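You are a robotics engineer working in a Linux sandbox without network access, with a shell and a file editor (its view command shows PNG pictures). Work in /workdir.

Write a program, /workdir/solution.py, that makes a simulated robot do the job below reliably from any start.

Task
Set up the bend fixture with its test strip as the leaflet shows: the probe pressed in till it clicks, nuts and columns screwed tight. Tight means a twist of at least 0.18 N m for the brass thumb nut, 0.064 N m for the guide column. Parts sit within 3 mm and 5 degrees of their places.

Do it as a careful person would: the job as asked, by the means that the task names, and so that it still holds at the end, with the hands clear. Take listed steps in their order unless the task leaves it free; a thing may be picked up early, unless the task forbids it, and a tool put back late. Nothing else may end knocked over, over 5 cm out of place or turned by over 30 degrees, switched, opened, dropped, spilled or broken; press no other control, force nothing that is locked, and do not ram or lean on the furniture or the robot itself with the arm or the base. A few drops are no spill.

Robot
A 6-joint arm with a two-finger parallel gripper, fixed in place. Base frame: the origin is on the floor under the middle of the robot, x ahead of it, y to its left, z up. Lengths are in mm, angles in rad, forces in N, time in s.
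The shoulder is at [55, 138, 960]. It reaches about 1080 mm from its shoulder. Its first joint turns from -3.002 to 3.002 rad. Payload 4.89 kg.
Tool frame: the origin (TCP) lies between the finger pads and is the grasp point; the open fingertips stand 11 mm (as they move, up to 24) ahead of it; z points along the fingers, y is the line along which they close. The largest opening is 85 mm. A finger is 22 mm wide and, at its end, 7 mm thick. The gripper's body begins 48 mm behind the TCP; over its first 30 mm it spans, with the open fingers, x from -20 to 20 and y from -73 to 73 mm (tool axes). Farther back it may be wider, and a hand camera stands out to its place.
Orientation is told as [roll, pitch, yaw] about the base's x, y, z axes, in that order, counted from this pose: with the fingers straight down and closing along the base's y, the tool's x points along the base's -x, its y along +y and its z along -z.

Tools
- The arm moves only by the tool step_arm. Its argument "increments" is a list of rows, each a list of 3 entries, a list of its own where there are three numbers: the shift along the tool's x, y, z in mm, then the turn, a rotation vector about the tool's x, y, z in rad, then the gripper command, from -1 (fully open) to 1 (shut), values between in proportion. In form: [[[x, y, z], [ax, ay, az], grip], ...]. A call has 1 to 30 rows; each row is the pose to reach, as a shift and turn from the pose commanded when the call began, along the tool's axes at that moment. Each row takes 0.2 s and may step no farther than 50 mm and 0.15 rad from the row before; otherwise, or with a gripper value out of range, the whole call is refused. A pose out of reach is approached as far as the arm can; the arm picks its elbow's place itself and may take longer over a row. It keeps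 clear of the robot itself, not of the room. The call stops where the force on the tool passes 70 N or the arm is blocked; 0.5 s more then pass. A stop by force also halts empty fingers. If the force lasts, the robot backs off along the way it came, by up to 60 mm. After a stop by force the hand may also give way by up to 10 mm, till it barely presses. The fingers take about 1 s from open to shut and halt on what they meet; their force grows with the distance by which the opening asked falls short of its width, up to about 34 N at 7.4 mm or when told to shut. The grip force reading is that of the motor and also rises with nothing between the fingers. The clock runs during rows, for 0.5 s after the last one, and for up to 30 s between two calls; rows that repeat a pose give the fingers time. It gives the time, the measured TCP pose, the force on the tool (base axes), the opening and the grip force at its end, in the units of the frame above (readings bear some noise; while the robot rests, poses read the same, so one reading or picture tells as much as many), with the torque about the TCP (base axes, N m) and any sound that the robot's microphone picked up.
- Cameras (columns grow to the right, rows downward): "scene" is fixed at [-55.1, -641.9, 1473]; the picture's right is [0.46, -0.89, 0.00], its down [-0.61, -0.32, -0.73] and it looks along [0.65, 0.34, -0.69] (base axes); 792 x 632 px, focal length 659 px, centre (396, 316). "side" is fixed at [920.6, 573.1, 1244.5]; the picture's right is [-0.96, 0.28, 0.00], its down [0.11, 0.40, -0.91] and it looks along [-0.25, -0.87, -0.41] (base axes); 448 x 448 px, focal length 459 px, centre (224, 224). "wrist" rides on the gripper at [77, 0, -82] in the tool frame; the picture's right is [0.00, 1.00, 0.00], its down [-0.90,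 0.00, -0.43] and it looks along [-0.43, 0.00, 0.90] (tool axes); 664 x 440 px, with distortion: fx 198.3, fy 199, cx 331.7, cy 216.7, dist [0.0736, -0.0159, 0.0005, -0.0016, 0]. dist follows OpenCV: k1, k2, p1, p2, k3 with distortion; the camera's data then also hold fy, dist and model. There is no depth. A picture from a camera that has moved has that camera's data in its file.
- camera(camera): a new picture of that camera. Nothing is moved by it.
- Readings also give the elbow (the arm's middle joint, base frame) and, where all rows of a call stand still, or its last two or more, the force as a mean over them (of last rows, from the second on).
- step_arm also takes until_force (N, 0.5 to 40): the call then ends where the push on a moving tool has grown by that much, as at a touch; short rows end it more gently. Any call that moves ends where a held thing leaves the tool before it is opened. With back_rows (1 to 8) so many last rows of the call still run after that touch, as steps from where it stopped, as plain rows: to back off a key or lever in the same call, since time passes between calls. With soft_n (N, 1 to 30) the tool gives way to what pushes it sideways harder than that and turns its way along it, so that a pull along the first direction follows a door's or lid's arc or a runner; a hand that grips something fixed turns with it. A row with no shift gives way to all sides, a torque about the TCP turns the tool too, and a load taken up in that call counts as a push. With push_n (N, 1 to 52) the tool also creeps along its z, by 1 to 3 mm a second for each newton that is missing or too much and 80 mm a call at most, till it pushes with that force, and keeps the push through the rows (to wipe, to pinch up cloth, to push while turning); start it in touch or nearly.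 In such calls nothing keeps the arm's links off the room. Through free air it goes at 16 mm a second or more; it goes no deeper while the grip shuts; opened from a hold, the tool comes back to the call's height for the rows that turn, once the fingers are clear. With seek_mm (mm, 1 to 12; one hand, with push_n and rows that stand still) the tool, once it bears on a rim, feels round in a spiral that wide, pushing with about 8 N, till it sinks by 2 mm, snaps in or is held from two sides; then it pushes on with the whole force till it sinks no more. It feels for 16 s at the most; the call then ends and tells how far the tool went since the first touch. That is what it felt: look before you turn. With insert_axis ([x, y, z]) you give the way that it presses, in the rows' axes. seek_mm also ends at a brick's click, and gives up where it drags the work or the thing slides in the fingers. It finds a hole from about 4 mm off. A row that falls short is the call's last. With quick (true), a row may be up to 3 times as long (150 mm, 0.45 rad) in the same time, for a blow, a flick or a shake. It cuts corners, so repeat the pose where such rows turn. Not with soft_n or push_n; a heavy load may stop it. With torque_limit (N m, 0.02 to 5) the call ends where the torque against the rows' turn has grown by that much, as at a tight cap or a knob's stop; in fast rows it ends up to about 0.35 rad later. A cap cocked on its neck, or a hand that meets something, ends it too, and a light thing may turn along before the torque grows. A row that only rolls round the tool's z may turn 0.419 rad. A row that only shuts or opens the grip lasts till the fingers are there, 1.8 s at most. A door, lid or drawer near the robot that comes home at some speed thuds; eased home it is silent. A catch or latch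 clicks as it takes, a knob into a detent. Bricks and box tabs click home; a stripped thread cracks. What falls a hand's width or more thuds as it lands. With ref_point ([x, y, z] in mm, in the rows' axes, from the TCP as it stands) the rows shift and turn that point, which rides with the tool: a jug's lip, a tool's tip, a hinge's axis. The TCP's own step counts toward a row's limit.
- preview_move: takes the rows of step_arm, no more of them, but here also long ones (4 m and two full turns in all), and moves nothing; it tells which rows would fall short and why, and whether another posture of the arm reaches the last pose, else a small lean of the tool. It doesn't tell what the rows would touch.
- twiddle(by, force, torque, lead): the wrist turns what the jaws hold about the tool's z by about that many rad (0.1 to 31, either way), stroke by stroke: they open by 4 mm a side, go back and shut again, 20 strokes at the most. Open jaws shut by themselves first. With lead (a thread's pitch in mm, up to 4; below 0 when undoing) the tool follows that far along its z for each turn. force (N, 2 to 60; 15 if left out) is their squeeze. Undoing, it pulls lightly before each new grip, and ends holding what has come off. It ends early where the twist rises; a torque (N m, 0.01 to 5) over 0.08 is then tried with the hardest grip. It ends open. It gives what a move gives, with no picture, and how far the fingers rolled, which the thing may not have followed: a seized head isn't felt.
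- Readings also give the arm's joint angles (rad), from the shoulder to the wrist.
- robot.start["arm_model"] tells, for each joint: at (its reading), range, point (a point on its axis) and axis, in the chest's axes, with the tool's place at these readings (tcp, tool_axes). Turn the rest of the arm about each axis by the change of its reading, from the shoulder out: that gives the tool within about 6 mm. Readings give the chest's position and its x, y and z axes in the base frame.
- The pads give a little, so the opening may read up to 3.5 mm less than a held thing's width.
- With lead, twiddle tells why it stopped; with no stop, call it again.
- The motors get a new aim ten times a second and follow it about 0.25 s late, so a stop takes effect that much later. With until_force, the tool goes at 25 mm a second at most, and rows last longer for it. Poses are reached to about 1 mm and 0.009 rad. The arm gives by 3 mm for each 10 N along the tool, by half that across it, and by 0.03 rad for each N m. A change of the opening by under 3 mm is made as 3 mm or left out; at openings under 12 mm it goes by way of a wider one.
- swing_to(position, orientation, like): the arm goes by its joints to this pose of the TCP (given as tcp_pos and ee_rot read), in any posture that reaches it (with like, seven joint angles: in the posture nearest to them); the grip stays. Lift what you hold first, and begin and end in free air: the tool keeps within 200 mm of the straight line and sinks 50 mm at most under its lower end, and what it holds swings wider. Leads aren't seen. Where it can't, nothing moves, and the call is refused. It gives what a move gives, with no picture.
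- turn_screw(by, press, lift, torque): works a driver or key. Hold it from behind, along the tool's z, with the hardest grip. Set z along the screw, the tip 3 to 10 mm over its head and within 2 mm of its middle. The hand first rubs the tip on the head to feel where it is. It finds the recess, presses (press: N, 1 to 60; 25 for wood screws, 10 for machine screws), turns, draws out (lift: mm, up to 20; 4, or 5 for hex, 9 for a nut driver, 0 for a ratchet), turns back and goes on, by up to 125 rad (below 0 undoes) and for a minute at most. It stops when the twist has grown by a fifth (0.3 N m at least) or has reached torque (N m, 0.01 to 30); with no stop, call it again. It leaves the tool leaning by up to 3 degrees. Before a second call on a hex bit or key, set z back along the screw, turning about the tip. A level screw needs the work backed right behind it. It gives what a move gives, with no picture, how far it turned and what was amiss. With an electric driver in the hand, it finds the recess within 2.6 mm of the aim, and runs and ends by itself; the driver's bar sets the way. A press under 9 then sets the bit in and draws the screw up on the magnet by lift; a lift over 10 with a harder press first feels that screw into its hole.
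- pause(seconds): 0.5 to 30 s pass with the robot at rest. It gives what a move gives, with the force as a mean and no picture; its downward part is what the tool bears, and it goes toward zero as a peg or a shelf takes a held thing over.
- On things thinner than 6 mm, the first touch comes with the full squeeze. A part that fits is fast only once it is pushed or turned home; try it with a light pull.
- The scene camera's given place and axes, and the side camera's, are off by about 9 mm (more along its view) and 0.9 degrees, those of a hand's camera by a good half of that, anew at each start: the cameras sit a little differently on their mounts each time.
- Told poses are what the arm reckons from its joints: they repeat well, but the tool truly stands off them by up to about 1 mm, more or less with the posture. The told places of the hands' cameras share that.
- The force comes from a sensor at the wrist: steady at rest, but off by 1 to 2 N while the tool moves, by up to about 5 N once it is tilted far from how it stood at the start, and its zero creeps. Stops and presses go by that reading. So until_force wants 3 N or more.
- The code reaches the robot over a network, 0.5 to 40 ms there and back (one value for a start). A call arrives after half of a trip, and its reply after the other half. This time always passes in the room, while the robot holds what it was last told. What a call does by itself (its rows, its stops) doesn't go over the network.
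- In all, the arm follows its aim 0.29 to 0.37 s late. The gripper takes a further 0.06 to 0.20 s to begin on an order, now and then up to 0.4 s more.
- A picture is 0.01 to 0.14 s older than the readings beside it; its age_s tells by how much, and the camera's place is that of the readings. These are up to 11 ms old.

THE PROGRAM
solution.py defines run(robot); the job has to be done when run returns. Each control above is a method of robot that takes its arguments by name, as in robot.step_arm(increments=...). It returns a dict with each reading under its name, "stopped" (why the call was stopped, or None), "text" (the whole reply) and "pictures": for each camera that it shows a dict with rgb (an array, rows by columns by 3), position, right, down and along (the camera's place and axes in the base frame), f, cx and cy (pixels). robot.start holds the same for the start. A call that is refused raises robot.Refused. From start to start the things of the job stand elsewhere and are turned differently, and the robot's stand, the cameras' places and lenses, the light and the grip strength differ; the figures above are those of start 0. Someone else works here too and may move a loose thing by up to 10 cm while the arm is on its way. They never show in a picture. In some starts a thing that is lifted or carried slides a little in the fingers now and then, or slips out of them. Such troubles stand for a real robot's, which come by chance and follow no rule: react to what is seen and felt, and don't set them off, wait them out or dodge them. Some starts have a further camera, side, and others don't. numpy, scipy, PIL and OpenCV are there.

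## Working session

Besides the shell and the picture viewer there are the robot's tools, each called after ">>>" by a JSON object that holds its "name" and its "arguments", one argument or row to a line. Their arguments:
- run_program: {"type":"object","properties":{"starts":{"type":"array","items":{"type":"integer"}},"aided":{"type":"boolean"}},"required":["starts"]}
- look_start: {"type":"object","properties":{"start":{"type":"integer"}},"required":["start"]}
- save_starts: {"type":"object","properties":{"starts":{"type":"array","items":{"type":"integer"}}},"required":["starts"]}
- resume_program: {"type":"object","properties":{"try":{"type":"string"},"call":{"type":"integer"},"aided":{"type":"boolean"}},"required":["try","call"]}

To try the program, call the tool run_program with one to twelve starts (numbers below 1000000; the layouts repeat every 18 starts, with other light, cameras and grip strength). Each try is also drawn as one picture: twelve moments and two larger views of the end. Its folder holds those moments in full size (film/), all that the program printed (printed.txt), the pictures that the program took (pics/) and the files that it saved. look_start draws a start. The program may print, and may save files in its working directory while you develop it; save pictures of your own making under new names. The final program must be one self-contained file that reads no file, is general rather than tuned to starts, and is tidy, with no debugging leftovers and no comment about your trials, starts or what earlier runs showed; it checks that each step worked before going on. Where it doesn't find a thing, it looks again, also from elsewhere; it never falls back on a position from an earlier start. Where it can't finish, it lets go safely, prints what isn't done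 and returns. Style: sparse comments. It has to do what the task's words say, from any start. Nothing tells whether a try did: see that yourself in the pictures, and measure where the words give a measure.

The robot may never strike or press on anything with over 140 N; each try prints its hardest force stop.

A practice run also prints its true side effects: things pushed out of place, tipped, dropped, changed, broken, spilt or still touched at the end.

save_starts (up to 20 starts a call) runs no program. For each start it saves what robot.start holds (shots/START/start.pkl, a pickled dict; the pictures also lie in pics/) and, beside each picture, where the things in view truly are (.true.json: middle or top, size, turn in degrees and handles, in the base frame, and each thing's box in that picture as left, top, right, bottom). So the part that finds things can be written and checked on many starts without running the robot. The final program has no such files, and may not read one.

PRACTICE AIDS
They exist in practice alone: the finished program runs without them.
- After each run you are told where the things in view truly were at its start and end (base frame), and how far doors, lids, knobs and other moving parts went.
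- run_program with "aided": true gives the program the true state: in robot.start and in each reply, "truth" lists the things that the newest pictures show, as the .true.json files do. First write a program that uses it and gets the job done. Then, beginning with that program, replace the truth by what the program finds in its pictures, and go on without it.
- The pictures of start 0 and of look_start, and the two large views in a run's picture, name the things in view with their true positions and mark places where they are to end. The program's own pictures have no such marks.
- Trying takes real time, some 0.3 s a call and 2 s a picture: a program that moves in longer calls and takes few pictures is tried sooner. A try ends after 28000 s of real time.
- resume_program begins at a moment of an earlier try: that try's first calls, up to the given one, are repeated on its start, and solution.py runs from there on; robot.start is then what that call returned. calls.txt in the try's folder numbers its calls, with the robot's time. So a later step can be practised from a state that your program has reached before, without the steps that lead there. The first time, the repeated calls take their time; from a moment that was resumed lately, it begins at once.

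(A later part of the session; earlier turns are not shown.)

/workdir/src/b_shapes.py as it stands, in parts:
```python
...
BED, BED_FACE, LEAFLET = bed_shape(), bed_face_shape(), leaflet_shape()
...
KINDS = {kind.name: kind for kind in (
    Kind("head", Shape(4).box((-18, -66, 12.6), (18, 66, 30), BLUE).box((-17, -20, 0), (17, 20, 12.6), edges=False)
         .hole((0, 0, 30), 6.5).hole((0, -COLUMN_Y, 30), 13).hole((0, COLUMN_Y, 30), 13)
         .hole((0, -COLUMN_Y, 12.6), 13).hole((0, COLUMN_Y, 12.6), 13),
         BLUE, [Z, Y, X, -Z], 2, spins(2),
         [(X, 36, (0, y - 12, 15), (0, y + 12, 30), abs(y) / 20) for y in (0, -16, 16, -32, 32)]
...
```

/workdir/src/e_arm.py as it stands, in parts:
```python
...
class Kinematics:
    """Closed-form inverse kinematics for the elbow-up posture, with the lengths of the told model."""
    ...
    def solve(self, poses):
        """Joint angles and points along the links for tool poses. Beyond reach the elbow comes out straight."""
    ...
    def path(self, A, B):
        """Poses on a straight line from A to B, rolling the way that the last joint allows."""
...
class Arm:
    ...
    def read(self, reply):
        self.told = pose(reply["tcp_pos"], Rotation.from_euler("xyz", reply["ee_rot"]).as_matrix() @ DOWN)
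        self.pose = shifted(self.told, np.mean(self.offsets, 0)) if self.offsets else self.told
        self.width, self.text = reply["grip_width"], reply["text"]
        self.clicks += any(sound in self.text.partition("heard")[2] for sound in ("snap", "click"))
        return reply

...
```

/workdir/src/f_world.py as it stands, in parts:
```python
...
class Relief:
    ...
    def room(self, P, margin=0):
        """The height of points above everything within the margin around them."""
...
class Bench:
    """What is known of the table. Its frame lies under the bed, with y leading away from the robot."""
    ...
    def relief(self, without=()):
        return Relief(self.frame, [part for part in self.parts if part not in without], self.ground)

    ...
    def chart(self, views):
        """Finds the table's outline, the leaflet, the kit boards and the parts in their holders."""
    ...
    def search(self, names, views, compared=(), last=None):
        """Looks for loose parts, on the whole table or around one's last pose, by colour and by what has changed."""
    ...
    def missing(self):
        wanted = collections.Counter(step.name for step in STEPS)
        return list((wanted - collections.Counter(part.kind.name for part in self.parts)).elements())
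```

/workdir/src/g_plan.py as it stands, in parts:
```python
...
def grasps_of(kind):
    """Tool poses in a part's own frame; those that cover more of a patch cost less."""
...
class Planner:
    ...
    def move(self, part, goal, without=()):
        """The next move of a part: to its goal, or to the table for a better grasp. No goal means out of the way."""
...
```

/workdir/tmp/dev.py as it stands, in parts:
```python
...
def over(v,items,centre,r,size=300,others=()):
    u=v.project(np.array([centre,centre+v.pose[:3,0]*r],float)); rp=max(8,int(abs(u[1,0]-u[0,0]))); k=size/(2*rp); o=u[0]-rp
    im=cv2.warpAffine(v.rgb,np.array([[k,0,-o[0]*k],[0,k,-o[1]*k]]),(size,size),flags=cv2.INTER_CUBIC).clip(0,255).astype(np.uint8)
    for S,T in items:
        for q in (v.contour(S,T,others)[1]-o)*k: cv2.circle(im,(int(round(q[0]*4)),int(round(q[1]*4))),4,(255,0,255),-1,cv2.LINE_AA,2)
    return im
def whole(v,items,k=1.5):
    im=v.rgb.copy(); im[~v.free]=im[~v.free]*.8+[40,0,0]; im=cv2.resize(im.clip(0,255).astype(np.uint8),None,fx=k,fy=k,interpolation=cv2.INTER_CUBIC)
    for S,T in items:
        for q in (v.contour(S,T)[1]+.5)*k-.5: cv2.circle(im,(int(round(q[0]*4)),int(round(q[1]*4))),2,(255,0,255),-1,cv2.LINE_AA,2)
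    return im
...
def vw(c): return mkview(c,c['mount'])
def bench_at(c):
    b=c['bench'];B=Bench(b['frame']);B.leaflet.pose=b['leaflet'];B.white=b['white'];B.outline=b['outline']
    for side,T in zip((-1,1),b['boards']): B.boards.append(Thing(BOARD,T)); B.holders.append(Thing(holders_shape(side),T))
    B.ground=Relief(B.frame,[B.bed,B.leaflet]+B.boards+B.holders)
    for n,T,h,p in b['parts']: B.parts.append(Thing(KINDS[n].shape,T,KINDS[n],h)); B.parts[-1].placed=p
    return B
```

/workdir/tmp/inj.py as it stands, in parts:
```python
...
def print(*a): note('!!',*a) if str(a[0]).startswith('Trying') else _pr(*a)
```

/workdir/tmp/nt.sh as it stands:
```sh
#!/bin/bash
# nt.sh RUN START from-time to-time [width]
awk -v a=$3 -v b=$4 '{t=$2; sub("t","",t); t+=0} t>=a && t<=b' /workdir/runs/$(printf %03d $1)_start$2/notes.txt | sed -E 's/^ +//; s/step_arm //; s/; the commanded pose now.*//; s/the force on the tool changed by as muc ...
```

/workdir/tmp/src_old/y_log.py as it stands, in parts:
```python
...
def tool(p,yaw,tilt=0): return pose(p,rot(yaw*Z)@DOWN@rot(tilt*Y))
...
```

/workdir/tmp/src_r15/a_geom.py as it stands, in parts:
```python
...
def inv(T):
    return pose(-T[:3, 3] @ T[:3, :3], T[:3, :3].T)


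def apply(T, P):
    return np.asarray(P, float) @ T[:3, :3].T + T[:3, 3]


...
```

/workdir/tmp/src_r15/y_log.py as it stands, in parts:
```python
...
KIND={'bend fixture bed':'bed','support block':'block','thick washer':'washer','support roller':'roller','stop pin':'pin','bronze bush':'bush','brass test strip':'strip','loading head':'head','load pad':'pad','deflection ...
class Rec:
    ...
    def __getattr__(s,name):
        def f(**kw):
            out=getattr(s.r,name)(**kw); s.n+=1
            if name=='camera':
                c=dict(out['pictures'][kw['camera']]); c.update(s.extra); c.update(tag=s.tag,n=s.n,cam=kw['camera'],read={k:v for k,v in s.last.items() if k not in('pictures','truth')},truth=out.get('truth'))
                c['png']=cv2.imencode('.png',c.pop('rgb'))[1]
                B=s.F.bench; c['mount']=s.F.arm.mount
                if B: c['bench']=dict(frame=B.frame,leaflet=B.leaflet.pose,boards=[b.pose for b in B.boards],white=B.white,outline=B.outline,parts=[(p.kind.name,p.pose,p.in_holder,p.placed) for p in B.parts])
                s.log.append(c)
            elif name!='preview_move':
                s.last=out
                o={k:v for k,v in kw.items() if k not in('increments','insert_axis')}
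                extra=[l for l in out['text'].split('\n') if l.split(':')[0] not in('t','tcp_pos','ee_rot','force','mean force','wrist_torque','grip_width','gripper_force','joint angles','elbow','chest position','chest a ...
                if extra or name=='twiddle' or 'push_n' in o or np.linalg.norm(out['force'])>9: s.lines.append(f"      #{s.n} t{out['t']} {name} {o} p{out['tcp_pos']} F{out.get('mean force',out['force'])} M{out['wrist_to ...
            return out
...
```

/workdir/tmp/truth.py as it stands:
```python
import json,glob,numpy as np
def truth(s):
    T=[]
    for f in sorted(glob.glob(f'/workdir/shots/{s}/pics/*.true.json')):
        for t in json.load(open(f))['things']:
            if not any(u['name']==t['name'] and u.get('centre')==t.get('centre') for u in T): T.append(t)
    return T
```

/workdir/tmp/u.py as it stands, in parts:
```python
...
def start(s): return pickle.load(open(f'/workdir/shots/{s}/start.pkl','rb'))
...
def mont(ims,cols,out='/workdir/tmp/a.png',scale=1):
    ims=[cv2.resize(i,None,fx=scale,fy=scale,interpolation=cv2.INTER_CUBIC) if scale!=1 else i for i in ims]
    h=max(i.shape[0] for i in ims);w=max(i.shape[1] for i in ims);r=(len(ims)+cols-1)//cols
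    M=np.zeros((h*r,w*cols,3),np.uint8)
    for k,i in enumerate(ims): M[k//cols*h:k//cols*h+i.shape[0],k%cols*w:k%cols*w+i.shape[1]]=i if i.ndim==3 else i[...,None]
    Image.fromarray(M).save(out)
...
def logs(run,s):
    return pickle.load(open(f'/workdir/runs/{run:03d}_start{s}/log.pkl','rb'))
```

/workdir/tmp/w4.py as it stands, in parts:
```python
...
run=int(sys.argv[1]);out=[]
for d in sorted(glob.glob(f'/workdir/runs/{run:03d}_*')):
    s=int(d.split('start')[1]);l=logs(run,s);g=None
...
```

```bash
cd /workdir; tail -5 runs/016_start56/calls.txt | cut -c1-250; tail -8 runs/016_start56/printed.txt | cut -c1-250; ls runs/016_start56/pics | wc -l; ls runs/016_start57/pics | wc -l; for s in 54 56 57 58 60 62 63 64 66 68 70 71; do echo $s $(tail -1 runs/016_start$s/calls.txt | cut -c1-60) $(stat -c %y runs/016_start$s/printed.txt | cut -c12-19) $(stat -c %y runs/016_start$s/solution.py | cut -c12-19); done; df -h /workdir | tail -1
```

```text
1127 1930.6 s step_arm
1128 1932.3 s step_arm
1129 1932.3 s camera
1130 1934.0 s step_arm
1131 1934.0 s camera
t1441 SKIP column no column was found
t1865 SKIP pad no pad was found
t1877 The pin has been moved from its place.
870
930
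54 970 1921.5 s step_arm 12:41:31 11:39:02
56 1131 1934.0 s camera 12:35:37 11:39:37
57 1270 2460.0 s step_arm 12:55:09 11:38:27
58 1284 2237.6 s step_arm 12:42:30 11:38:27
60 1067 2054.2 s step_arm 12:47:31 11:39:39
62 196 336.6 s step_arm 11:49:09 11:38:27
63 241 377.3 s step_arm 11:50:35 11:39:02
64 1466 2588.6 s step_arm 13:00:45 11:38:58
66 1106 2086.6 s step_arm 12:45:30 11:39:03
68 1261 2521.3 s step_arm 13:06:05 11:39:34
70 69 134.4 s step_arm 11:43:22 11:38:27
71 1174 2236.0 s step_arm 12:48:55 11:39:40
/dev/vda        252G   10G   72G  13% /
```

```bash
cd /workdir/tmp; cat > m1.py <<'E'
from dev import *
import resource,pickle
rss=lambda:resource.getrusage(0).ru_maxrss//1024
print('import',rss())
l=logs(16,57); print('log',rss())
sv=[c for c in l if c['tag']=='survey'][:15]
for c in sv: c['rgb']=cv2.imdecode(c['png'],1)
del l
B=Bench(sv[0]['bench']['frame']); vs=[vw(c) for c in sv]; t=time.time()
B.chart(vs); print('chart',rss(),time.time()-t)
B.search(B.missing(),vs); print('search',rss(),time.time()-t)
st=pickle.load(open(glob.glob('/workdir/shots/*/start.pkl')[0],'rb'))
P=Planner(Kinematics(st),B)
for p in B.parts:
    t=time.time(); m=P.move(p,None); print(p.kind.name,len(grasps_of(p.kind).costs),round(m.cost,1),rss(),round(time.time()-t,1))
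E
python3 m1.py; free -m | head -2
```

```text
import 88
log 294
chart 554 3.1981656551361084
search 554 22.814009189605713
washer 805 1.8 554 1.4
pin 3488 3.7 554 2.4
bush 1776 0.2 554 0.7
column 3159 3.5 554 3.1
strip 3811 1.7 554 0.9
washer 805 1.8 554 1.2
pin 3488 3.7 554 3.6
bush 1776 0.2 554 0.7
column 3159 3.5 554 3.5
head 8445 0.8 554 2.0
probe 1740 0.3 554 0.4
nut 1780 0.0 554 0.6
nut 1780 0.0 554 0.4
pad 1780 0.1 554 0.6
block 10252 0.6 554 4.1
block 10252 0.7 554 1.8
roller 545 0.1 554 0.4
roller 545 2.5 554 0.2
               total        used        free      shared  buff/cache   available
Mem:            3984         344        3341          13         535        3640
```

```bash
dmesg 2>/dev/null | grep -i -E "out of memory|killed process" | tail -3 | cut -c1-220; cd /workdir; tmp/nt.sh 16 57 1755 2120 140 | head -70
```

```text
849 t1755 width 29.7 off [ 0.18 -0.14 0.54]
852 t1763 DROP bush 15 16 [ 0. 48. 172.]
852 t1763 !! Trying again: drop bush.
852 t1763 == STEP bush 1
857 t1767 inspect bush 0.22 0.2 21.3mm 154.0deg
875 t1796 inspect bush 0.72 0 0.3mm 0.1deg
875 t1796 move 0.2 True 0 0 44
877 t1798 hover 0.72 0.62 0.1mm 0.1deg
882 t1804 width 29.9 off [-0.29 0.02 0.27]
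#884 t1809.9 {} p[698.8,-277.4,926.4] F[1.3,1.2,3.0] w20.7 row 16: the held thing left the tool
884 t1810 !! Trying again: a part slipped from the fingers.
884 t1810 == STEP bush 1
889 t1815 inspect bush 0.22 0.2 4.8mm 105.6deg
907 t1844 inspect bush 0.51 0.27 0.4mm 1.5deg
907 t1844 move 9.9 False 33 0 40
909 t1848 hover 0.51 0.74 0.3mm 0.2deg
#912 t1853.0 {until_force: 8} p[892.4,-242.4,779.5] F[0.0,0.9,-1.3] w40.0 the forearm leant on something,up to 32 N | hardest press of base,
#913 t1854.5 {} p[892.3,-242.8,780.1] F[-0.84,1.8,3.24] w24.4 the forearm leant on something,up to 31 N | hardest press of base,trunk or arm
914 t1854 width 24.4 off [ 0.38 3.92 -4.82]
#915 t1856.2 {} p[892.4,-242.9,780.0] F[0.86,1.22,-1.33] w40.0 the forearm leant on something,up to 7 N | hardest press of base,trunk or arm
915 t1856 !! Trying again: the fingers did not close on the bush as they should.
915 t1856 == STEP bush 1
#916 t1857.9 {} p[892.0,-242.9,806.1] F[1.0,0.9,-1.6] w40.5 the forearm leant on something,up to 6 N | hardest press of base,trunk or arm so
#917 t1860.0 {} p[847.4,-271.9,834.8] F[1.2,0.4,0.0] w40.5 hardest press of base,trunk or arm so far: 32 N
#919 t1862.6 {} p[876.5,-285.0,854.7] F[0.6,0.7,-0.4] w40.5 hardest press of base,trunk or arm so far: 32 N
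920 t1863 inspect bush 0.28 0.21 8.5mm 10.4deg
#921 t1864.4 {} p[853.2,-286.5,841.0] F[0.9,0.3,-0.1] w40.0 hardest press of base,trunk or arm so far: 32 N
#923 t1865.8 {} p[880.7,-264.8,839.3] F[0.8,-0.1,0.3] w40.5 hardest press of base,trunk or arm so far: 32 N
#925 t1867.2 {} p[842.3,-252.6,811.8] F[1.2,0.2,0.1] w40.5 hardest press of base,trunk or arm so far: 32 N
926 t1867 inspect more bush 0.33 0.24 9.6mm 10.3deg
#927 t1869.8 {} p[786.4,-299.3,883.6] F[0.7,0.7,-0.4] w40.5 hardest press of base,trunk or arm so far: 32 N
#929 t1871.4 {} p[853.7,-329.5,891.2] F[0.5,1.2,-0.6] w40.0 hardest press of base,trunk or arm so far: 32 N
#931 t1873.4 {} p[932.4,-232.0,875.5] F[0.7,0.1,-0.4] w40.5 hardest press of base,trunk or arm so far: 32 N
#933 t1875.2 {} p[840.6,-185.6,884.1] F[1.2,0.3,-0.1] w40.0 hardest press of base,trunk or arm so far: 32 N
#935 t1877.1 {} p[771.8,-273.9,918.4] F[0.8,0.7,-0.3] w0.0 hardest press of base,trunk or arm so far: 32 N
#937 t1879.8 {} p[884.5,-161.2,917.4] F[0.2,-0.1,0.4] w0.0 hardest press of base,trunk or arm so far: 32 N
#939 t1884.8 {} p[757.6,-260.5,884.2] F[1.3,0.7,0.0] w50.8 hardest press of base,trunk or arm so far: 32 N
#941 t1892.3 {} p[877.3,-239.9,841.2] F[0.5,0.1,0.0] w50.8 hardest press of base,trunk or arm so far: 32 N
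#943 t1894.6 {} p[934.0,-197.5,841.0] F[0.7,-0.1,0.4] w50.8 hardest press of base,trunk or arm so far: 32 N
944 t1895 inspect bush 0.29 0.27 2.5mm 1.9deg
#945 t1896.8 {} p[891.3,-192.6,810.1] F[1.4,0.3,0.1] w50.8 hardest press of base,trunk or arm so far: 32 N
#947 t1898.7 {} p[875.6,-223.5,809.8] F[1.2,0.6,-0.2] w50.8 hardest press of base,trunk or arm so far: 32 N
#949 t1900.8 {} p[891.3,-237.7,839.7] F[0.6,0.3,-0.3] w50.8 hardest press of base,trunk or arm so far: 32 N
950 t1901 inspect more bush 0.28 0.24 6.9mm 10.2deg
950 t1901 !! Trying again: there is no way to grasp the bush.
950 t1901 == STEP bush 1
#951 t1906.2 {} p[891.4,-237.6,871.9] F[1.0,0.5,-0.3] w50.8 hardest press of base,trunk or arm so far: 32 N
#952 t1908.1 {} p[834.5,-206.0,834.3] F[1.0,0.4,0.3] w50.8 hardest press of base,trunk or arm so far: 32 N
#954 t1910.1 {} p[899.4,-247.1,825.3] F[0.4,0.3,0.0] w50.8 hardest press of base,trunk or arm so far: 32 N
955 t1910 inspect bush 0.26 0.26 12.1mm 168.8deg
#956 t1913.0 {} p[805.2,-184.9,890.9] F[1.4,-0.2,-0.4] w50.8 hardest press of base,trunk or arm so far: 32 N
#958 t1915.6 {} p[832.5,-309.0,889.9] F[0.7,1.3,0.0] w50.8 hardest press of base,trunk or arm so far: 32 N
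#960 t1917.8 {} p[913.1,-268.5,867.6] F[0.7,0.4,-1.0] w50.8 hardest press of base,trunk or arm so far: 32 N
#962 t1920.2 {} p[930.6,-157.8,890.9] F[1.0,-0.4,0.0] w50.8 hardest press of base,trunk or arm so far: 32 N
#964 t1927.5 {} p[801.7,-251.7,912.2] F[0.8,0.6,0.2] w0.0 hardest press of base,trunk or arm so far: 32 N
#965 t1929.9 {} p[771.5,-274.0,918.1] F[1.6,0.4,-0.2] w0.0 hardest press of base,trunk or arm so far: 32 N
#967 t1932.6 {} p[884.7,-159.9,916.8] F[1.0,-0.2,0.2] w0.0 hardest press of base,trunk or arm so far: 32 N
#969 t1937.6 {} p[757.0,-262.0,884.5] F[1.1,0.3,0.1] w51.3 hardest press of base,trunk or arm so far: 32 N
#971 t1946.9 {} p[240.5,-520.7,917.5] F[1.2,0.3,-0.1] w0.0 hardest press of base,trunk or arm so far: 32 N
#973 t1949.5 {} p[354.3,-407.4,917.5] F[0.9,0.1,0.3] w0.0 hardest press of base,trunk or arm so far: 32 N
#975 t1952.1 {} p[467.4,-295.0,917.2] F[1.0,0.0,0.1] w0.0 hardest press of base,trunk or arm so far: 32 N
#977 t1954.6 {} p[581.0,-181.5,917.2] F[0.6,0.1,-0.1] w0.0 hardest press of base,trunk or arm so far: 32 N
#979 t1957.5 {} p[693.5,-68.4,916.9] F[0.9,0.1,0.1] w0.0 hardest press of base,trunk or arm so far: 32 N
#981 t1960.1 {} p[807.2,44.4,917.5] F[0.8,-0.3,-0.1] w0.0 hardest press of base,trunk or arm so far: 32 N
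#983 t1962.8 {} p[920.1,157.6,917.4] F[1.1,0.1,0.0] w0.0 hardest press of base,trunk or arm so far: 32 N
#985 t1965.5 {} p[1057.3,59.1,896.4] F[1.4,1.3,-0.2] w0.0 hardest press of base,trunk or arm so far: 32 N
#987 t1968.0 {} p[977.8,-47.3,911.8] F[1.5,0.5,-0.2] w0.0 hardest press of base,trunk or arm so far: 32 N
#989 t1970.7 {} p[899.3,-161.7,918.0] F[1.2,0.7,0.1] w0.0 hardest press of base,trunk or arm so far: 32 N
#991 t1973.5 {} p[786.5,-274.7,918.0] F[1.4,0.4,0.1] w0.0 hardest press of base,trunk or arm so far: 32 N
#993 t1976.1 {} p[673.0,-387.8,917.4] F[1.8,0.9,-0.1] w0.0 hardest press of base,trunk or arm so far: 32 N
```

```bash
cd /workdir; grep -l "leant" runs/*/notes.txt; sed -i "s/and not l.startswith('joints allow')/and not l.startswith(('joints allow','hardest press'))/" src/y_log.py; sed -i 's#notes.txt | sed#notes.txt | grep -v "w[0-9.]* hardest press" | sed#' tmp/nt.sh; cd tmp; cat > q1.py <<'E'
from dev import *
import pickle
l=logs(16,57)
st=pickle.load(open(glob.glob('/workdir/shots/*/start.pkl')[0],'rb'))
K=Kinematics(st)
for c in l:
    if c['n'] in(909,914):
        c['rgb']=cv2.imdecode(c['png'],1); v=vw(c); B=bench_at(c)
        print(c['n'],c['tag'],c['read']['joint angles'],c['read']['elbow'],c['read']['chest position'])
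        q,links=K.solve(v.tool); print(q); print(inv(B.frame)@v.tool); print(np.c_[apply(inv(B.frame),links),B.relief().room(links,50),B.relief().room(links,70)])
        print([(KIND[t['name']],apply(inv(B.frame),t['centre']).round(),t['tilt']) for t in c['truth'] if t['name'] in KIND and KIND[t['name']] in('bush','column','head')])
print(K.base,K.offset,K.upper,K.fore,K.wrist,K.hand)
E
python3 q1.py; ls ../runs/016_start57/film; ls ../runs/016_start57/pics | sed -n '1,6p'
```

```text
runs/013_start12/notes.txt
runs/013_start9/notes.txt
runs/016_start57/notes.txt
909 pick bush [-0.45, 0.892, 0.0, 1.435, 2.902, 1.541, 1.518] [361.1, -137.0, 1226.8] [-0.1, 0.1, 960.0]
[-0.45  0.89  1.44  2.9   1.54  1.52]
[[  -0.92   -0.33   -0.21 -154.67]
 [  -0.39    0.77    0.5   141.39]
 [  -0.      0.54   -0.84   69.9 ]
 [   0.      0.      0.      1.  ]]
[[ -95.26   -3.27  310.65  235.15  235.15]
 [-104.57   19.4   272.91  197.41  197.41]
 [ -85.16  -36.02  234.82  159.32  145.22]
 [ -65.75  -91.44  196.72  107.12   79.92]
 [  73.19   -7.23  218.49  142.99  101.69]
 [  -2.31  -33.68  218.49  101.69  101.69]
 [  63.73  -55.84  258.87  169.27  142.07]
 [  77.86  -96.18  299.24  279.24  185.34]
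 [  96.7  -149.97  353.08  353.08  353.08]
 [ 120.25 -217.2   420.38  420.38  420.38]]
[('bush', array([-159.,  179.,   15.]), 90), ('bush', array([  2.,  50., 122.]), 12), ('head', array([-1.,  1., 75.]), 0)]
914 grip bush [-0.449, 0.983, 0.0, 1.342, 2.906, 1.539, 1.513] [382.0, -146.9, 1196.0] [-0.4, -0.0, 960.0]
[-0.45  0.98  1.35  2.91  1.54  1.51]
[[  -0.92   -0.33   -0.21 -164.13]
 [  -0.39    0.77    0.51  162.57]
 [  -0.01    0.55   -0.84   40.52]
 [   0.      0.      0.      1.  ]]
[[-103.43   17.12  280.47  204.97  204.97]
 [-112.94   39.92  242.86  167.36  167.36]
 [ -93.51  -15.3   204.48  128.98  128.98]
 [ -74.07  -70.51  166.09  108.05   49.29]
 [  64.77   13.81  188.02   98.42   71.22]
 [ -10.69  -12.75  188.02   71.22   71.22]
 [  55.38  -34.81  228.39  111.59  111.59]
 [  69.58  -75.14  268.76  210.74  151.96]
 [  88.5  -128.91  322.59  322.59  302.59]
 [ 112.16 -196.12  389.88  389.88  389.88]]
[('bush', array([-161.,  184.,   15.]), 90), ('bush', array([  0.,  52., 121.]), 8), ('head', array([-1.,  1., 75.]), 0)]
[ 59.9    0.12 960.1 ] 133.9639893929691 425.0055548500226 392.00179878860513 100.0058954659702 242.0904233363953
00_0s.png
01_40s.png
02_116s.png
03_175s.png
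04_280s.png
05_414s.png
06_785s.png
07_1112s.png
08_1415s.png
09_1706s.png
10_2109s.png
11_2460s.png
000_scene.json
000_scene.png
000_side.json
000_side.png
000_wrist.json
000_wrist.png
```

```bash
cd /workdir; for s in 9 12; do grep -B2 -m2 "leant" runs/013_start$s/notes.txt | cut -c1-260; done; cd tmp; cat > q2.py <<'E'
from dev import *
l=logs(16,57); ims=[]
for c in l:
    if c['n'] in(909,914):
        c['rgb']=cv2.imdecode(c['png'],1); v=vw(c); B=bench_at(c); ims.append(whole(v,[(KINDS['bush'].shape,c['part']),(LEAFLET,B.leaflet.pose)],1.0))
mont(ims,2)
E
python3 q2.py; sed -n 1,20p u.py
```

```text
      #82 t139.6 step_arm {'until_force': 5.0} p[641.0, -218.3, 792.3] F[3.0, 1.1, 2.6] M[-0.25, -0.04, 0.22] w19.6 stopped in row 8: the force on the tool changed by as much as was asked; the commanded pose now lies on the row's line, as far along as the tool
82 t140 touch 7.0
      #83 t145.8 step_arm {'push_n': 30, 'seek_mm': 3} p[643.0, -218.7, 785.5] F[4.07, 0.84, 13.05] M[-0.25, -0.11, 0.2] w19.6 the tool went since the first touch: [2.0, -0.6, -6.9] | the wrist leant on something, up to 18 N | stops so far: 1 | stopped in row 
83 t146 press 30 0.2
      #84 t153.8 step_arm {'push_n': 50, 'seek_mm': 3} p[644.7, -219.5, 784.2] F[2.71, 0.74, 11.45] M[-0.23, -0.1, 0.24] w19.6 the tool went since the first touch: [1.5, -0.6, -1.4] | the wrist leant on something, up to 22 N | stops so far: 2 | stopped in row 
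      #82 t124.6 step_arm {'until_force': 5.0} p[602.0, -255.8, 791.6] F[1.4, -0.2, -1.2] M[0.0, -0.1, -0.04] w19.5 stopped in row 7: the force on the tool changed by as much as was asked; the commanded pose now lies on the row's line, as far along as the tool
82 t125 touch 7.7
      #83 t138.9 step_arm {'push_n': 30, 'seek_mm': 3} p[604.5, -259.2, 784.8] F[1.06, 0.88, 8.5] M[0.01, 0.01, 0.03] w19.5 the tool went since the first touch: [2.4, -3.4, -6.0] | the wrist leant on something, up to 23 N | stops so far: 1 | stopped in row 3: 
83 t139 press 30 0.9
      #84 t147.0 step_arm {'push_n': 50, 'seek_mm': 3} p[604.9, -260.5, 780.8] F[0.46, -0.31, 11.39] M[0.04, -0.01, -0.07] w19.5 the tool went since the first touch: [0.2, -1.0, -4.0] | the wrist leant on something, up to 26 N | stops so far: 2 | stopped in ro
import pickle,numpy as np,json,cv2
from PIL import Image
def start(s): return pickle.load(open(f'/workdir/shots/{s}/start.pkl','rb'))
def ray(c,u,v):
    if c.get('dist') is not None:
        K=np.array([[c['f'],0,c['cx']],[0,c['fy'],c['cy']],[0,0,1]])
        x,y=cv2.undistortPointsIter(np.array([[[u,v]]],float),K,np.array(c['dist'],float),None,None,(3,50,1e-9))[0,0]
    else: x,y=(u-c['cx'])/c['f'],(v-c['cy'])/c['f']
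    d=x*np.array(c['right'])+y*np.array(c['down'])+np.array(c['along'])
    return np.array(c['position'],float),d/np.linalg.norm(d)
def onz(c,u,v,z):
    o,d=ray(c,u,v); return o+d*(z-o[2])/d[2]
def tri(rs):
    A=sum(np.eye(3)-np.outer(d,d) for o,d in rs); b=sum((np.eye(3)-np.outer(d,d))@o for o,d in rs)
    return np.linalg.solve(A,b)
def mont(ims,cols,out='/workdir/tmp/a.png',scale=1):
    ims=[cv2.resize(i,None,fx=scale,fy=scale,interpolation=cv2.INTER_CUBIC) if scale!=1 else i for i in ims]
    h=max(i.shape[0] for i in ims);w=max(i.shape[1] for i in ims);r=(len(ims)+cols-1)//cols
    M=np.zeros((h*r,w*cols,3),np.uint8)
    for k,i in enumerate(ims): M[k//cols*h:k//cols*h+i.shape[0],k%cols*w:k%cols*w+i.shape[1]]=i if i.ndim==3 else i[...,None]
```

View /workdir/tmp/a.png

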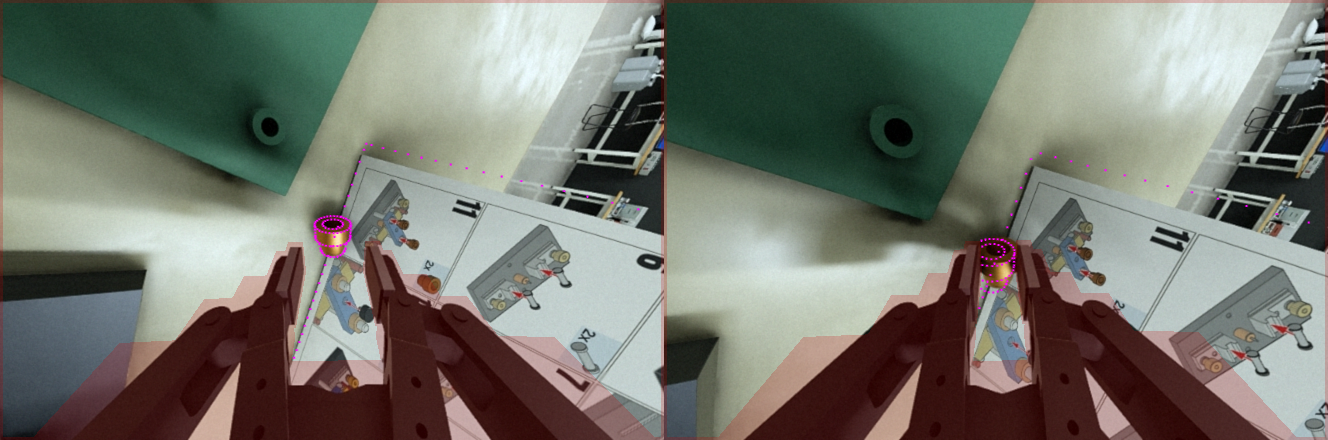

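```bash
cd /workdir/tmp; cat > drops.py <<'E'
from dev import *
import re
run=int(sys.argv[1])
for d in sorted(glob.glob(f'/workdir/runs/{run:03d}_*')):
    s=int(d.split('start')[1])
    if not os.path.exists(d+'/notes.txt'): continue
    N=[x for x in open(d+'/notes.txt').read().split('\n') if x and not x.startswith(' ')]
    l=logs(run,s); step=None; out=[]
    for i,x in enumerate(N):
        w=x.split()
        if 'STEP' in x: step=(w[-2],w[-1])
        if ' DROP ' in x or 'slipped' in x:
            n=int(w[0]); cs=[c for c in l if c['n']>n][:9]; B=cs[0]['bench']; F=B['frame']
            known=[apply(T,KINDS[k].shape.centre) for k,T,h,p in B['parts'][:-1] if k==step[0]]
            tr='?'
            for c in cs:
                for t in c['truth'] or []:
                    if KIND.get(t['name'])==step[0] and all(np.linalg.norm(k-t['centre'])>5 for k in known): tr=f"{apply(inv(F),t['centre']).round().astype(int).tolist()} {t['tilt']}"
            ms=[];seeks=0
            for y in N[i+1:]:
                if 'STEP' in y and tuple(y.split()[-2:])!=step: break
                if ' DROP ' in y or 'slipped' in y: ms.append('(drop)'); break
                if '!!' in y and 'drop' not in y and 'set up' not in y: ms.append(re.sub(r'Trying again: |the |there is ','',y.split('!! ')[1])[:26])
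            print(s,n,step[0],tr,int(y.split()[1][1:])-int(w[1][1:]) if y.split()[0].isdigit() else '','|'.join(ms))
E
python3 drops.py 16
```

```text
54 64 probe [-70, -113, 10] 90 68 
54 125 block [185, -86, 15] 0 68 
54 187 block [281, 30, 21] 0 87 
54 280 washer [-98, -1, 31] 0 243 no way to grasp washer.|fingers did not close on w|washer is no longer where |SKIP washer washer is no l
54 539 roller [22, 7, 29] 94 60 
54 603 roller [-54, -162, 9] 60 70 
54 675 pin [147, 146, 6] 90 55 arm was stopped on its way
54 904 head [105, 89, 28] 164 104 head is no longer where it|head is no longer where it|head is no longer where it|SKIP head head is no longe|Stopped: head is no longer
57 115 block [146, -47, 28] 19 70 
57 233 washer [96, 2, 31] 0 40 
57 308 nut ? 205 
57 468 pin [167, 15, 6] 90 74 
57 540 pin [-71, 3, 60] 89 79 
57 617 strip [-89, 48, 25] 7 105 
57 742 column ? 210 
57 852 bush [2, 50, 122] 12 47 (drop)
57 884 bush [2, 50, 122] 12 349 fingers did not close on b|no way to grasp bush.
57 1108 bush [-1, -47, 89] 0 122 
57 1196 pad [109, 83, 13] 90 127 
58 61 probe [-196, -88, 9] 90 65 
58 122 block [49, -25, 39] 7 61 
58 182 block [-157, 80, 14] 0 70 
58 302 nut ? 264 nut is no longer where it 
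58 486 roller [191, -167, 8] 64 64 
58 550 roller [-79, -29, 33] 61 91 
58 641 pin [79, 123, 27] 0 75 
58 770 strip [-125, 56, 21] 162 73 
58 842 column ? 288 no way to grasp column.|no way to grasp column.|SKIP column no column was 
58 1081 column ? 255 
58 1206 head [66, -5, 77] 114 113 SKIP head no head was foun|Stopped: no head was found
60 64 probe [2, -1, 31] 0 43 
60 134 block [-460, -105, 14] 0 73 
60 249 nut ? 271 
60 383 roller [46, 0, 48] 13 39 
60 488 pin [-120, -5, 47] 1 72 
60 568 strip [1, 0, 56] 0 42 
60 657 column ? 253 arm was stopped on its way|The strip has been moved f
60 799 head [169, 43, 17] 176 45 (drop)
60 830 head [514, 9, 65] 90 84 
60 899 bush ? 127 
62 89 block [335, -40, 30] 51 72 
63 108 block [35, -24, 40] 90 77 
63 176 block [-25, -27, 40] 90 97 fingers met something by b|fingers met something by b|fingers met something by b|SKIP block fingers met som|Stopped: fingers met somet
64 108 block [69, 1, 44] 15 97 
64 217 washer ? 136 fingers did not close on w|fingers did not close on w
64 346 washer [-96, 0, 30] 0 305 fingers did not close on w|no way to grasp washer.|fingers did not close on w|SKIP washer washer is no l
64 643 nut [-143, 52, 12] 90 240 
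64 722 roller [105, 112, 151] 18 72 fingers did not close on r|(drop)
64 784 roller [46, 1, 48] 36 39 
64 832 roller [-45, 1, 48] 0 20 
64 895 pin [-154, -8, 5] 90 82 (drop)
64 948 pin [-61, 63, 25] 90 79 
64 1055 column ? 214 
64 1149 column ? 195 
64 1224 head [135, 103, 17] 90 128 
64 1315 bush [0, 49, 88] 0 126 
64 1429 pad [1, 1, 91] 0 59 
66 61 probe [2, -1, 31] 0 45 
66 162 washer [99, 0, 30] 0 62 
66 545 nut [-310, -110, 18] 90 308 
66 655 roller [-199, -20, 8] 3 70 
66 723 pin [165, -12, 5] 90 72 
66 797 pin [-69, -1, 47] 0 186 pin is not in its place.
66 1040 head [159, 12, 17] 90 97 head is no longer where it|head is no longer where it|head is no longer where it|SKIP head head is no longe|Stopped: head is no longer
68 147 block [-167, 48, 128] 15 137 
68 342 nut [-96, 0, 50] 0 42 (drop)
68 373 nut [-96, 0, 50] 0 218 
68 435 roller [46, -1, 48] 13 17 
68 469 roller [-45, -1, 48] 36 66 
68 537 pin [72, 0, 47] 0 206 pin is not in its place.
68 707 pin [-17, 1, 47] 180 171 no way to grasp pin.|no way to grasp pin.|no way to grasp pin.|SKIP pin no pin was found
68 933 column ? 238 
68 1063 head [-105, 98, 17] 10 76 
68 1177 pad [15, 8, 101] 0 141 SKIP pad no pad was found
71 61 probe [0, -2, 31] 1 39 
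71 132 block [-392, -17, 20] 0 80 
71 248 nut ? 261 
71 341 nut ? 273 
71 439 roller [101, 108, 153] 1 97 roller is no longer where 
71 528 roller [-44, -2, 48] 18 38 
71 661 column ? 135 no way to grasp column.|no way to grasp column.|(drop)
71 754 column ? 250 
71 925 bush ? 118 
71 1012 bush [38, -46, 32] 0 76 no way to grasp bush.|no way to grasp bush.|no way to grasp bush.|SKIP bush no way to grasp 
71 1076 pad [1, -2, 91] 0 152 SKIP pad no pad was found
```

```bash
cd /workdir; tmp/nt.sh 16 54 1815 1900 120; tmp/nt.sh 16 66 1985 2070 120 | tail -9; cd tmp; cat > show.py <<'E'
from dev import *
# show.py RUN kind radius s:n s:n ...
run=int(sys.argv[1]); name=sys.argv[2]; r=float(sys.argv[3]); ims=[]
for a in sys.argv[4:]:
    s,ns=a.split(':'); l=logs(run,int(s))
    for n in ns.split(','):
        i=[j for j,c in enumerate(l) if c['n']<=int(n)][-1]; c=l[i]; c['rgb']=cv2.imdecode(c['png'],1); v=vw(c); S=KINDS[name].shape
        T=c.get('part',c.get('target'))
        if T is None:
            P=[p[1] for p in l[i+1]['bench']['parts'] if p[0]==name and not p[3]] or [l[i+1]['part']]
            T=min(P,key=lambda T:np.linalg.norm(T[:2,3]-v.tool[:2,3]))
        im=over(v,[(S,T)],apply(T,S.centre),r,300); cv2.putText(im,f"{s}:{c['n']} {c['tag']}",(3,12),0,.4,(255,255,0)); ims.append(im)
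mont(ims,min(4,len(ims)))
E
python3 show.py 16 head 110 54:944,946,948 66:1080,1082,1084
```

```text
904 t1815 DROP head 20 23 [ 1. 0. 160.]
904 t1815 !! Trying again: drop head.
904 t1815 == STEP head 0
909 t1820 inspect head 0.04 0.02 60.6mm 115.8deg
927 t1845 inspect head 0.63 0.37 0.3mm 0.4deg
927 t1845 move 11.8 False 32 53 50
929 t1853 hover 0.69 0.58 0.0mm 0.1deg
934 t1860 width 36.1 off [ 0.82 0.38 -0.34]
937 t1867 hold 0.17 0.0 [ 0. -0. -0.] 0.0
#940 t1871.5 {until_force: 5.0} p[289.1,-671.2,780.2] F[0.6,-0.8,1.5] w36.1 row 6: force
940 t1872 set down -0.2
946 t1882 inspect head 0.55 0.17 0.6mm 0.2deg
946 t1882 move 4.6 True 37 52 50
948 t1887 hover 0.55 0.25 0.3mm 0.2deg
948 t1887 !! Trying again: the head is no longer where it was.
948 t1887 == STEP head 0
953 t1894 inspect head 0.72 0.54 0.4mm 0.2deg
953 t1894 move 4.6 True 38 52 50
955 t1898 hover 0.72 0.24 0.2mm 0.2deg
955 t1898 !! Trying again: the head is no longer where it was.
955 t1898 == STEP head 0
1082 t2051 move 4.6 True 37 53 50
1084 t2057 hover 0.7 0.24 0.2mm 0.2deg
1084 t2057 !! Trying again: the head is no longer where it was.
1084 t2057 == STEP head 0
1089 t2062 inspect head 0.71 0.46 0.6mm 1.2deg
1089 t2062 move 4.6 True 38 53 50
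1091 t2066 hover 0.71 0.23 0.2mm 0.4deg
1091 t2066 !! Trying again: the head is no longer where it was.
1091 t2066 == STEP head 0
```

View /workdir/tmp/a.png

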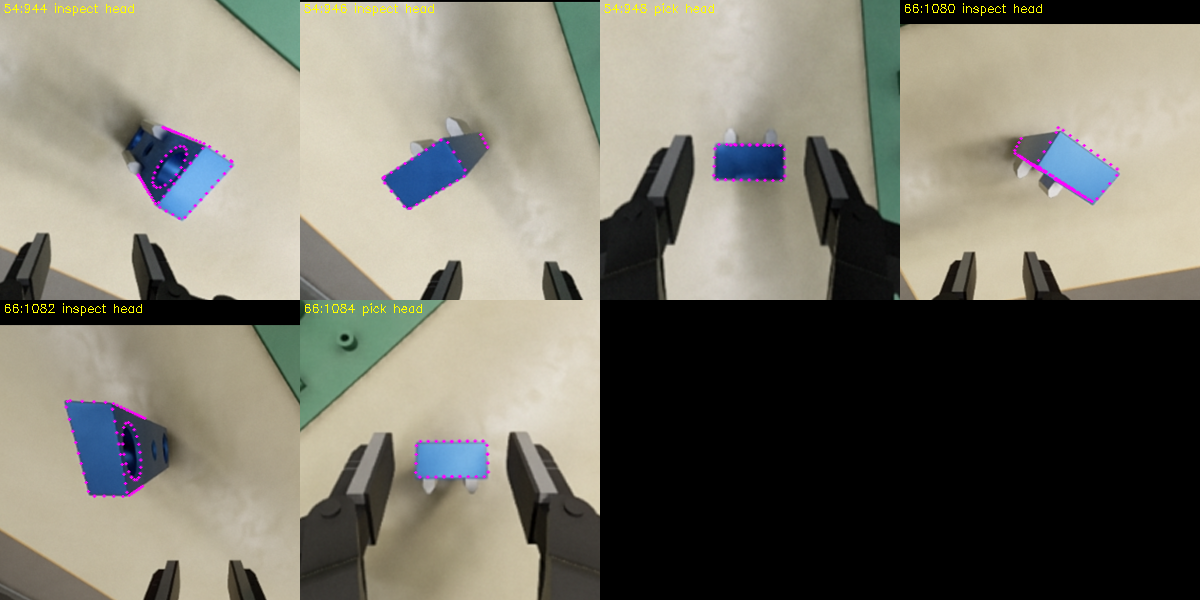

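```bash
cd /workdir/tmp; python3 drops.py 14; python3 drops.py 15; cd ..; tmp/nt.sh 16 64 330 480 130 | grep -v STEP
```

```text
37 296 roller [-89, -105, 9] 1 42 
40 386 strip [-332, 70, 15] 0 31 (drop)
40 412 strip [-1, -7, 58] 2 337 strip is not in its place.|strip did not go in.
40 542 column ? 35 (drop)
40 568 column ? 574 column did not get tight.|column did not get tight.|fingers did not close on c|no way to grasp column.
45 269 roller [196, -74, 11] 7 43 
51 104 block [-87, -109, 14] 0 51 
51 550 pad [-132, -104, 12] 90 55 
214 t332 width 18.8 off [ 0.12 0.52 -0.45]
217 t337 DROP washer 5 10 [98. -1. 93.]
217 t337 !! Trying again: drop washer.
222 t342 inspect washer 0.2 0.2 14.7mm 19.1deg
240 t364 inspect washer 0.65 0 1.7mm 3.0deg
240 t364 move 1.0 True 3 0 33
243 t373 hover 0.7 0.74 0.2mm 0.1deg
248 t378 width 10.8 off [-0.03 -0.09 -1.35]
249 t380 !! Trying again: the fingers did not close on the washer as they should.
254 t385 inspect washer 0.48 0 1.6mm 2.9deg
272 t408 inspect washer 0.61 0 1.1mm 4.2deg
272 t408 move 1.8 True 4 0 33
274 t410 hover 0.88 0.8 0.0mm 0.1deg
279 t416 width 10.8 off [ 0.26 -0.15 -0.93]
280 t417 !! Trying again: the fingers did not close on the washer as they should.
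285 t422 inspect washer 0.38 0 2.9mm 4.2deg
303 t444 inspect washer 0.44 0 0.3mm 0.0deg
303 t444 move 1.8 True 0 0 33
305 t446 hover 0.78 0.75 0.2mm 0.0deg
#309 t450.7 {until_force: 5.0} p[365.8,-331.9,763.4] F[-0.6,-1.0,0.9] w32.8 row 4: force
#310 t452.8 {push_n: 6} p[365.6,-331.8,764.4] F[-1.3,0.56,5.92] w19.2 
311 t453 width 19.2 off [ 0.12 -0.29 1.79]
314 t456 hold 0.83 0.0 [-0. 0. -0.] 0.0
314 t456 drift [-0.01 -0.1 0.09]
#317 t459.9 {until_force: 5.0} p[450.7,-313.0,809.6] F[0.5,-1.1,0.5] w19.2 row 6: force
317 t460 touch 10.2
#318 t462.8 {until_force: 5.0} p[450.7,-312.6,794.2] F[-0.5,-0.1,0.7] w19.2 row 12: force
318 t463 touch -5.2
324 t469 verify washer 0.46 [0.01 0.1 0.39] 0.2
332 t477 inspect washer 0.84 0 0.5mm 0.0deg
332 t477 move 0.0 True 0 0 33
334 t479 hover 0.84 0.8 0.1mm 0.1deg
```

```bash
cd /workdir; tmp/nt.sh 16 57 2185 2315 130 | grep -v STEP; echo; tmp/nt.sh 16 68 1020 1260 130 | grep -v STEP | sed -n '/DROP pin/,$p' | head -40
```

```text
1106 t2185 hold 0.6 0.0 [ 0. -0. 0.] 0.0
1106 t2185 drift [ 0.2 -0.17 0.3 ]
1108 t2188 DROP bush 1 2 [ 3. -62. 163.]
1108 t2188 !! Trying again: drop bush.
1113 t2195 inspect bush 0.49 0.37 1.0mm 179.7deg
1131 t2222 inspect bush 0.52 0.34 0.4mm 0.0deg
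1131 t2222 move 9.1 False 52 38 44
1133 t2228 hover 0.52 0.4 0.4mm 0.3deg
1138 t2236 width 29.9 off [-1.07 -0.1 0.44]
1141 t2243 hold 0.56 0.0 [ 0. 0. -0.] -0.0
1144 t2248 set down 0.0
1150 t2256 inspect bush 0.44 0.21 2.4mm 0.2deg
1150 t2256 move 3.8 True 45 45 44
1152 t2259 hover 0.51 0.69 0.2mm 0.2deg
1157 t2267 width 29.7 off [-0.56 0.66 0.44]
1160 t2274 hold 0.67 0.0 [ 0. -0. -0.] -0.0
1160 t2274 drift [-0.51 0.4 -0.13]
1163 t2280 touch 24.9
1164 t2284 touch 0.3
1170 t2293 verify bush 0.69 [-0.1 -0.14 0.19] 0.2
1174 t2298 verify pin 0.84 [-0.55 -0.45 -0.22] 0.1
1178 t2305 verify pin 0.69 [ 0.62 -0.49 -0.19] 0.1
1186 t2315 inspect pad 0.5 0.37 0.8mm 0.9deg
1186 t2315 move 8.0 False 47 45 33

537 t1068 DROP pin 9 11 [ 71. 0. 116.]
537 t1068 !! Trying again: drop pin.
542 t1073 inspect pin 0.53 0.51 0.7mm 179.9deg
548 t1078 inspect more pin 0.46 0.44 0.8mm 179.9deg
566 t1104 inspect pin 0.51 0.49 0.3mm 0.0deg
572 t1108 inspect more pin 0.4 0.37 0.1mm 0.0deg
572 t1108 move 14.6 False 45 45 16
574 t1117 hover 0.4 0.52 0.0mm 0.1deg
579 t1123 width 12.0 off [-0.6 0.3 0.36]
582 t1130 hold 0.46 0.16 [0.36 0. 0.37] -0.0
#585 t1133.5 {until_force: 5.0} p[617.6,-81.1,766.3] F[0.0,-0.9,2.2] w12.0 row 7: force
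585 t1134 set down -1.1
591 t1140 inspect pin 0.62 0.54 1.4mm 0.1deg
597 t1145 inspect more pin 0.6 0.54 1.3mm 0.1deg
597 t1145 move 4.3 True 38 52 26
599 t1148 hover 0.6 0.73 0.1mm 0.1deg
604 t1154 width 12.0 off [-0.55 -0.17 -0.25]
607 t1160 hold 0.59 0.0 [ 0. -0. -0.] -0.0
607 t1160 drift [ 0.04 0.02 -0.03]
#610 t1165.9 {until_force: 5.0} p[596.6,-279.1,818.5] F[1.8,-2.3,3.0] w12.0 row 18: force
610 t1166 touch -0.5
616 t1174 verify pin 0.1 [-1.27 -0.05 -0.06] 0.8
616 t1174 !! Trying again: the pin is not in its place.
621 t1178 inspect pin 0.09 0.09 9.9mm 0.0deg
639 t1206 inspect pin 0.56 0.4 0.3mm 0.2deg
639 t1206 move 8.8 False 20 0 26
641 t1211 hover 0.56 0.51 0.1mm 0.2deg
646 t1216 width 12.0 off [ 0.34 -0.35 0.53]
649 t1221 hold 0.48 0.0 [0. 0. 0.] 0.0
#652 t1224.8 {until_force: 5.0} p[627.6,-80.4,768.4] F[0.6,-0.3,1.1] w12.0 row 6: force
652 t1225 set down 0.5
658 t1231 inspect pin 0.7 0.6 1.1mm 0.8deg
658 t1231 move 4.3 True 38 52 26
660 t1234 hover 0.7 0.81 0.3mm 0.0deg
665 t1239 width 12.0 off [0.39 0.1 0.1 ]
668 t1245 hold 0.65 0.0 [-0. -0. 0.] -0.0
668 t1245 drift [-0.29 -0.01 0.02]
#671 t1251.2 {until_force: 5.0} p[595.2,-279.5,817.4] F[1.8,-2.5,3.1] w12.0 row 18: force
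671 t1251 touch -0.7
677 t1259 verify pin 0.76 [ 0.15 -0.07 -0.13] 0.1
```

```bash
cd /workdir/tmp; grep "verify bush" ../runs/016_start{57,64}/notes.txt | cut -d/ -f3-; python3 show.py 16 bush 40 57:1111,1113,1148,1150,1152,1168,1170,1268; cp a.png b.png; python3 show.py 16 washer 30 64:238,240,243,248; cp a.png c.png; python3 show.py 16 pin 45 68:589,591,595,599; python3 -c "
import cv2,numpy as np
cv2.imwrite('a.png',np.vstack([cv2.imread(f) for f in('b.png','c.png','a.png')]))"
```

```text
016_start57/notes.txt:1080 t2142 verify bush 0.75 [0.19 0.3  0.25] 0.4
016_start57/notes.txt:1170 t2293 verify bush 0.69 [-0.1  -0.14  0.19] 0.2
016_start64/notes.txt:1377 t2448 verify bush 0.73 [-0.07  0.09  0.32] 0.3
016_start64/notes.txt:1412 t2506 verify bush 0.8 [-0.08  0.28  0.13] 0.1Traceback (most recent call last):
  File "/workdir/tmp/show.py", line 10, in <module>
    P=[p[1] for p in l[i+1]['bench']['parts'] if p[0]==name and not p[3]] or [l[i+1]['part']]
                                                                              ~~~~~~^^^^^^^^
KeyError: 'part'
```

View /workdir/tmp/a.png

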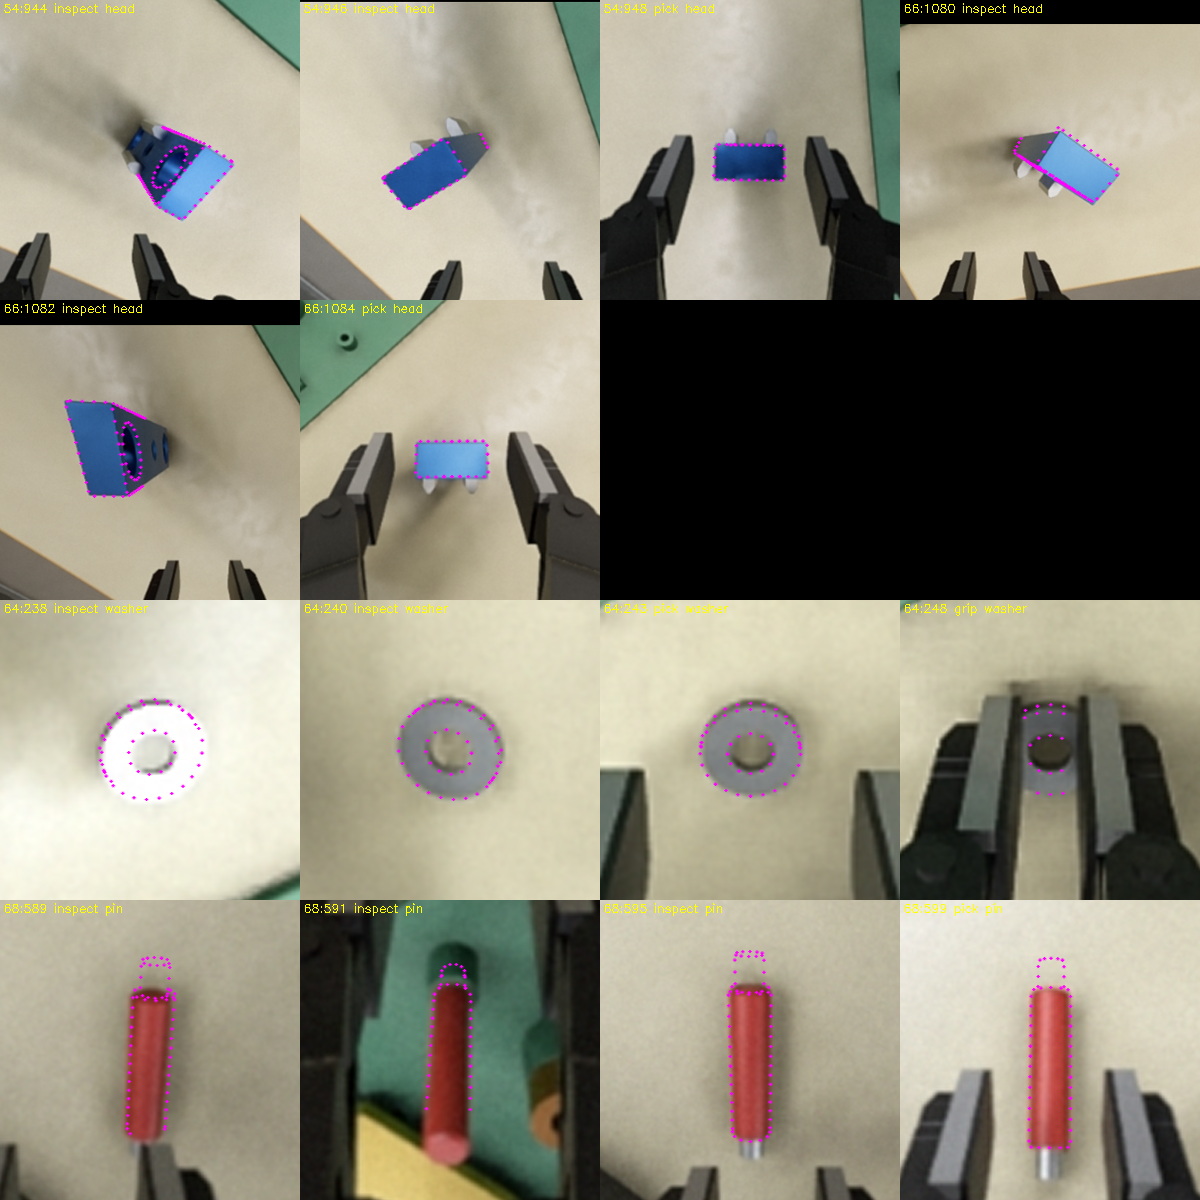

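```bash
cd /workdir/tmp; python3 show.py 16 bush 40 57:1078,1080,1148,1150,1168,1170 64:1375,1377
```

```text
(no output)
```

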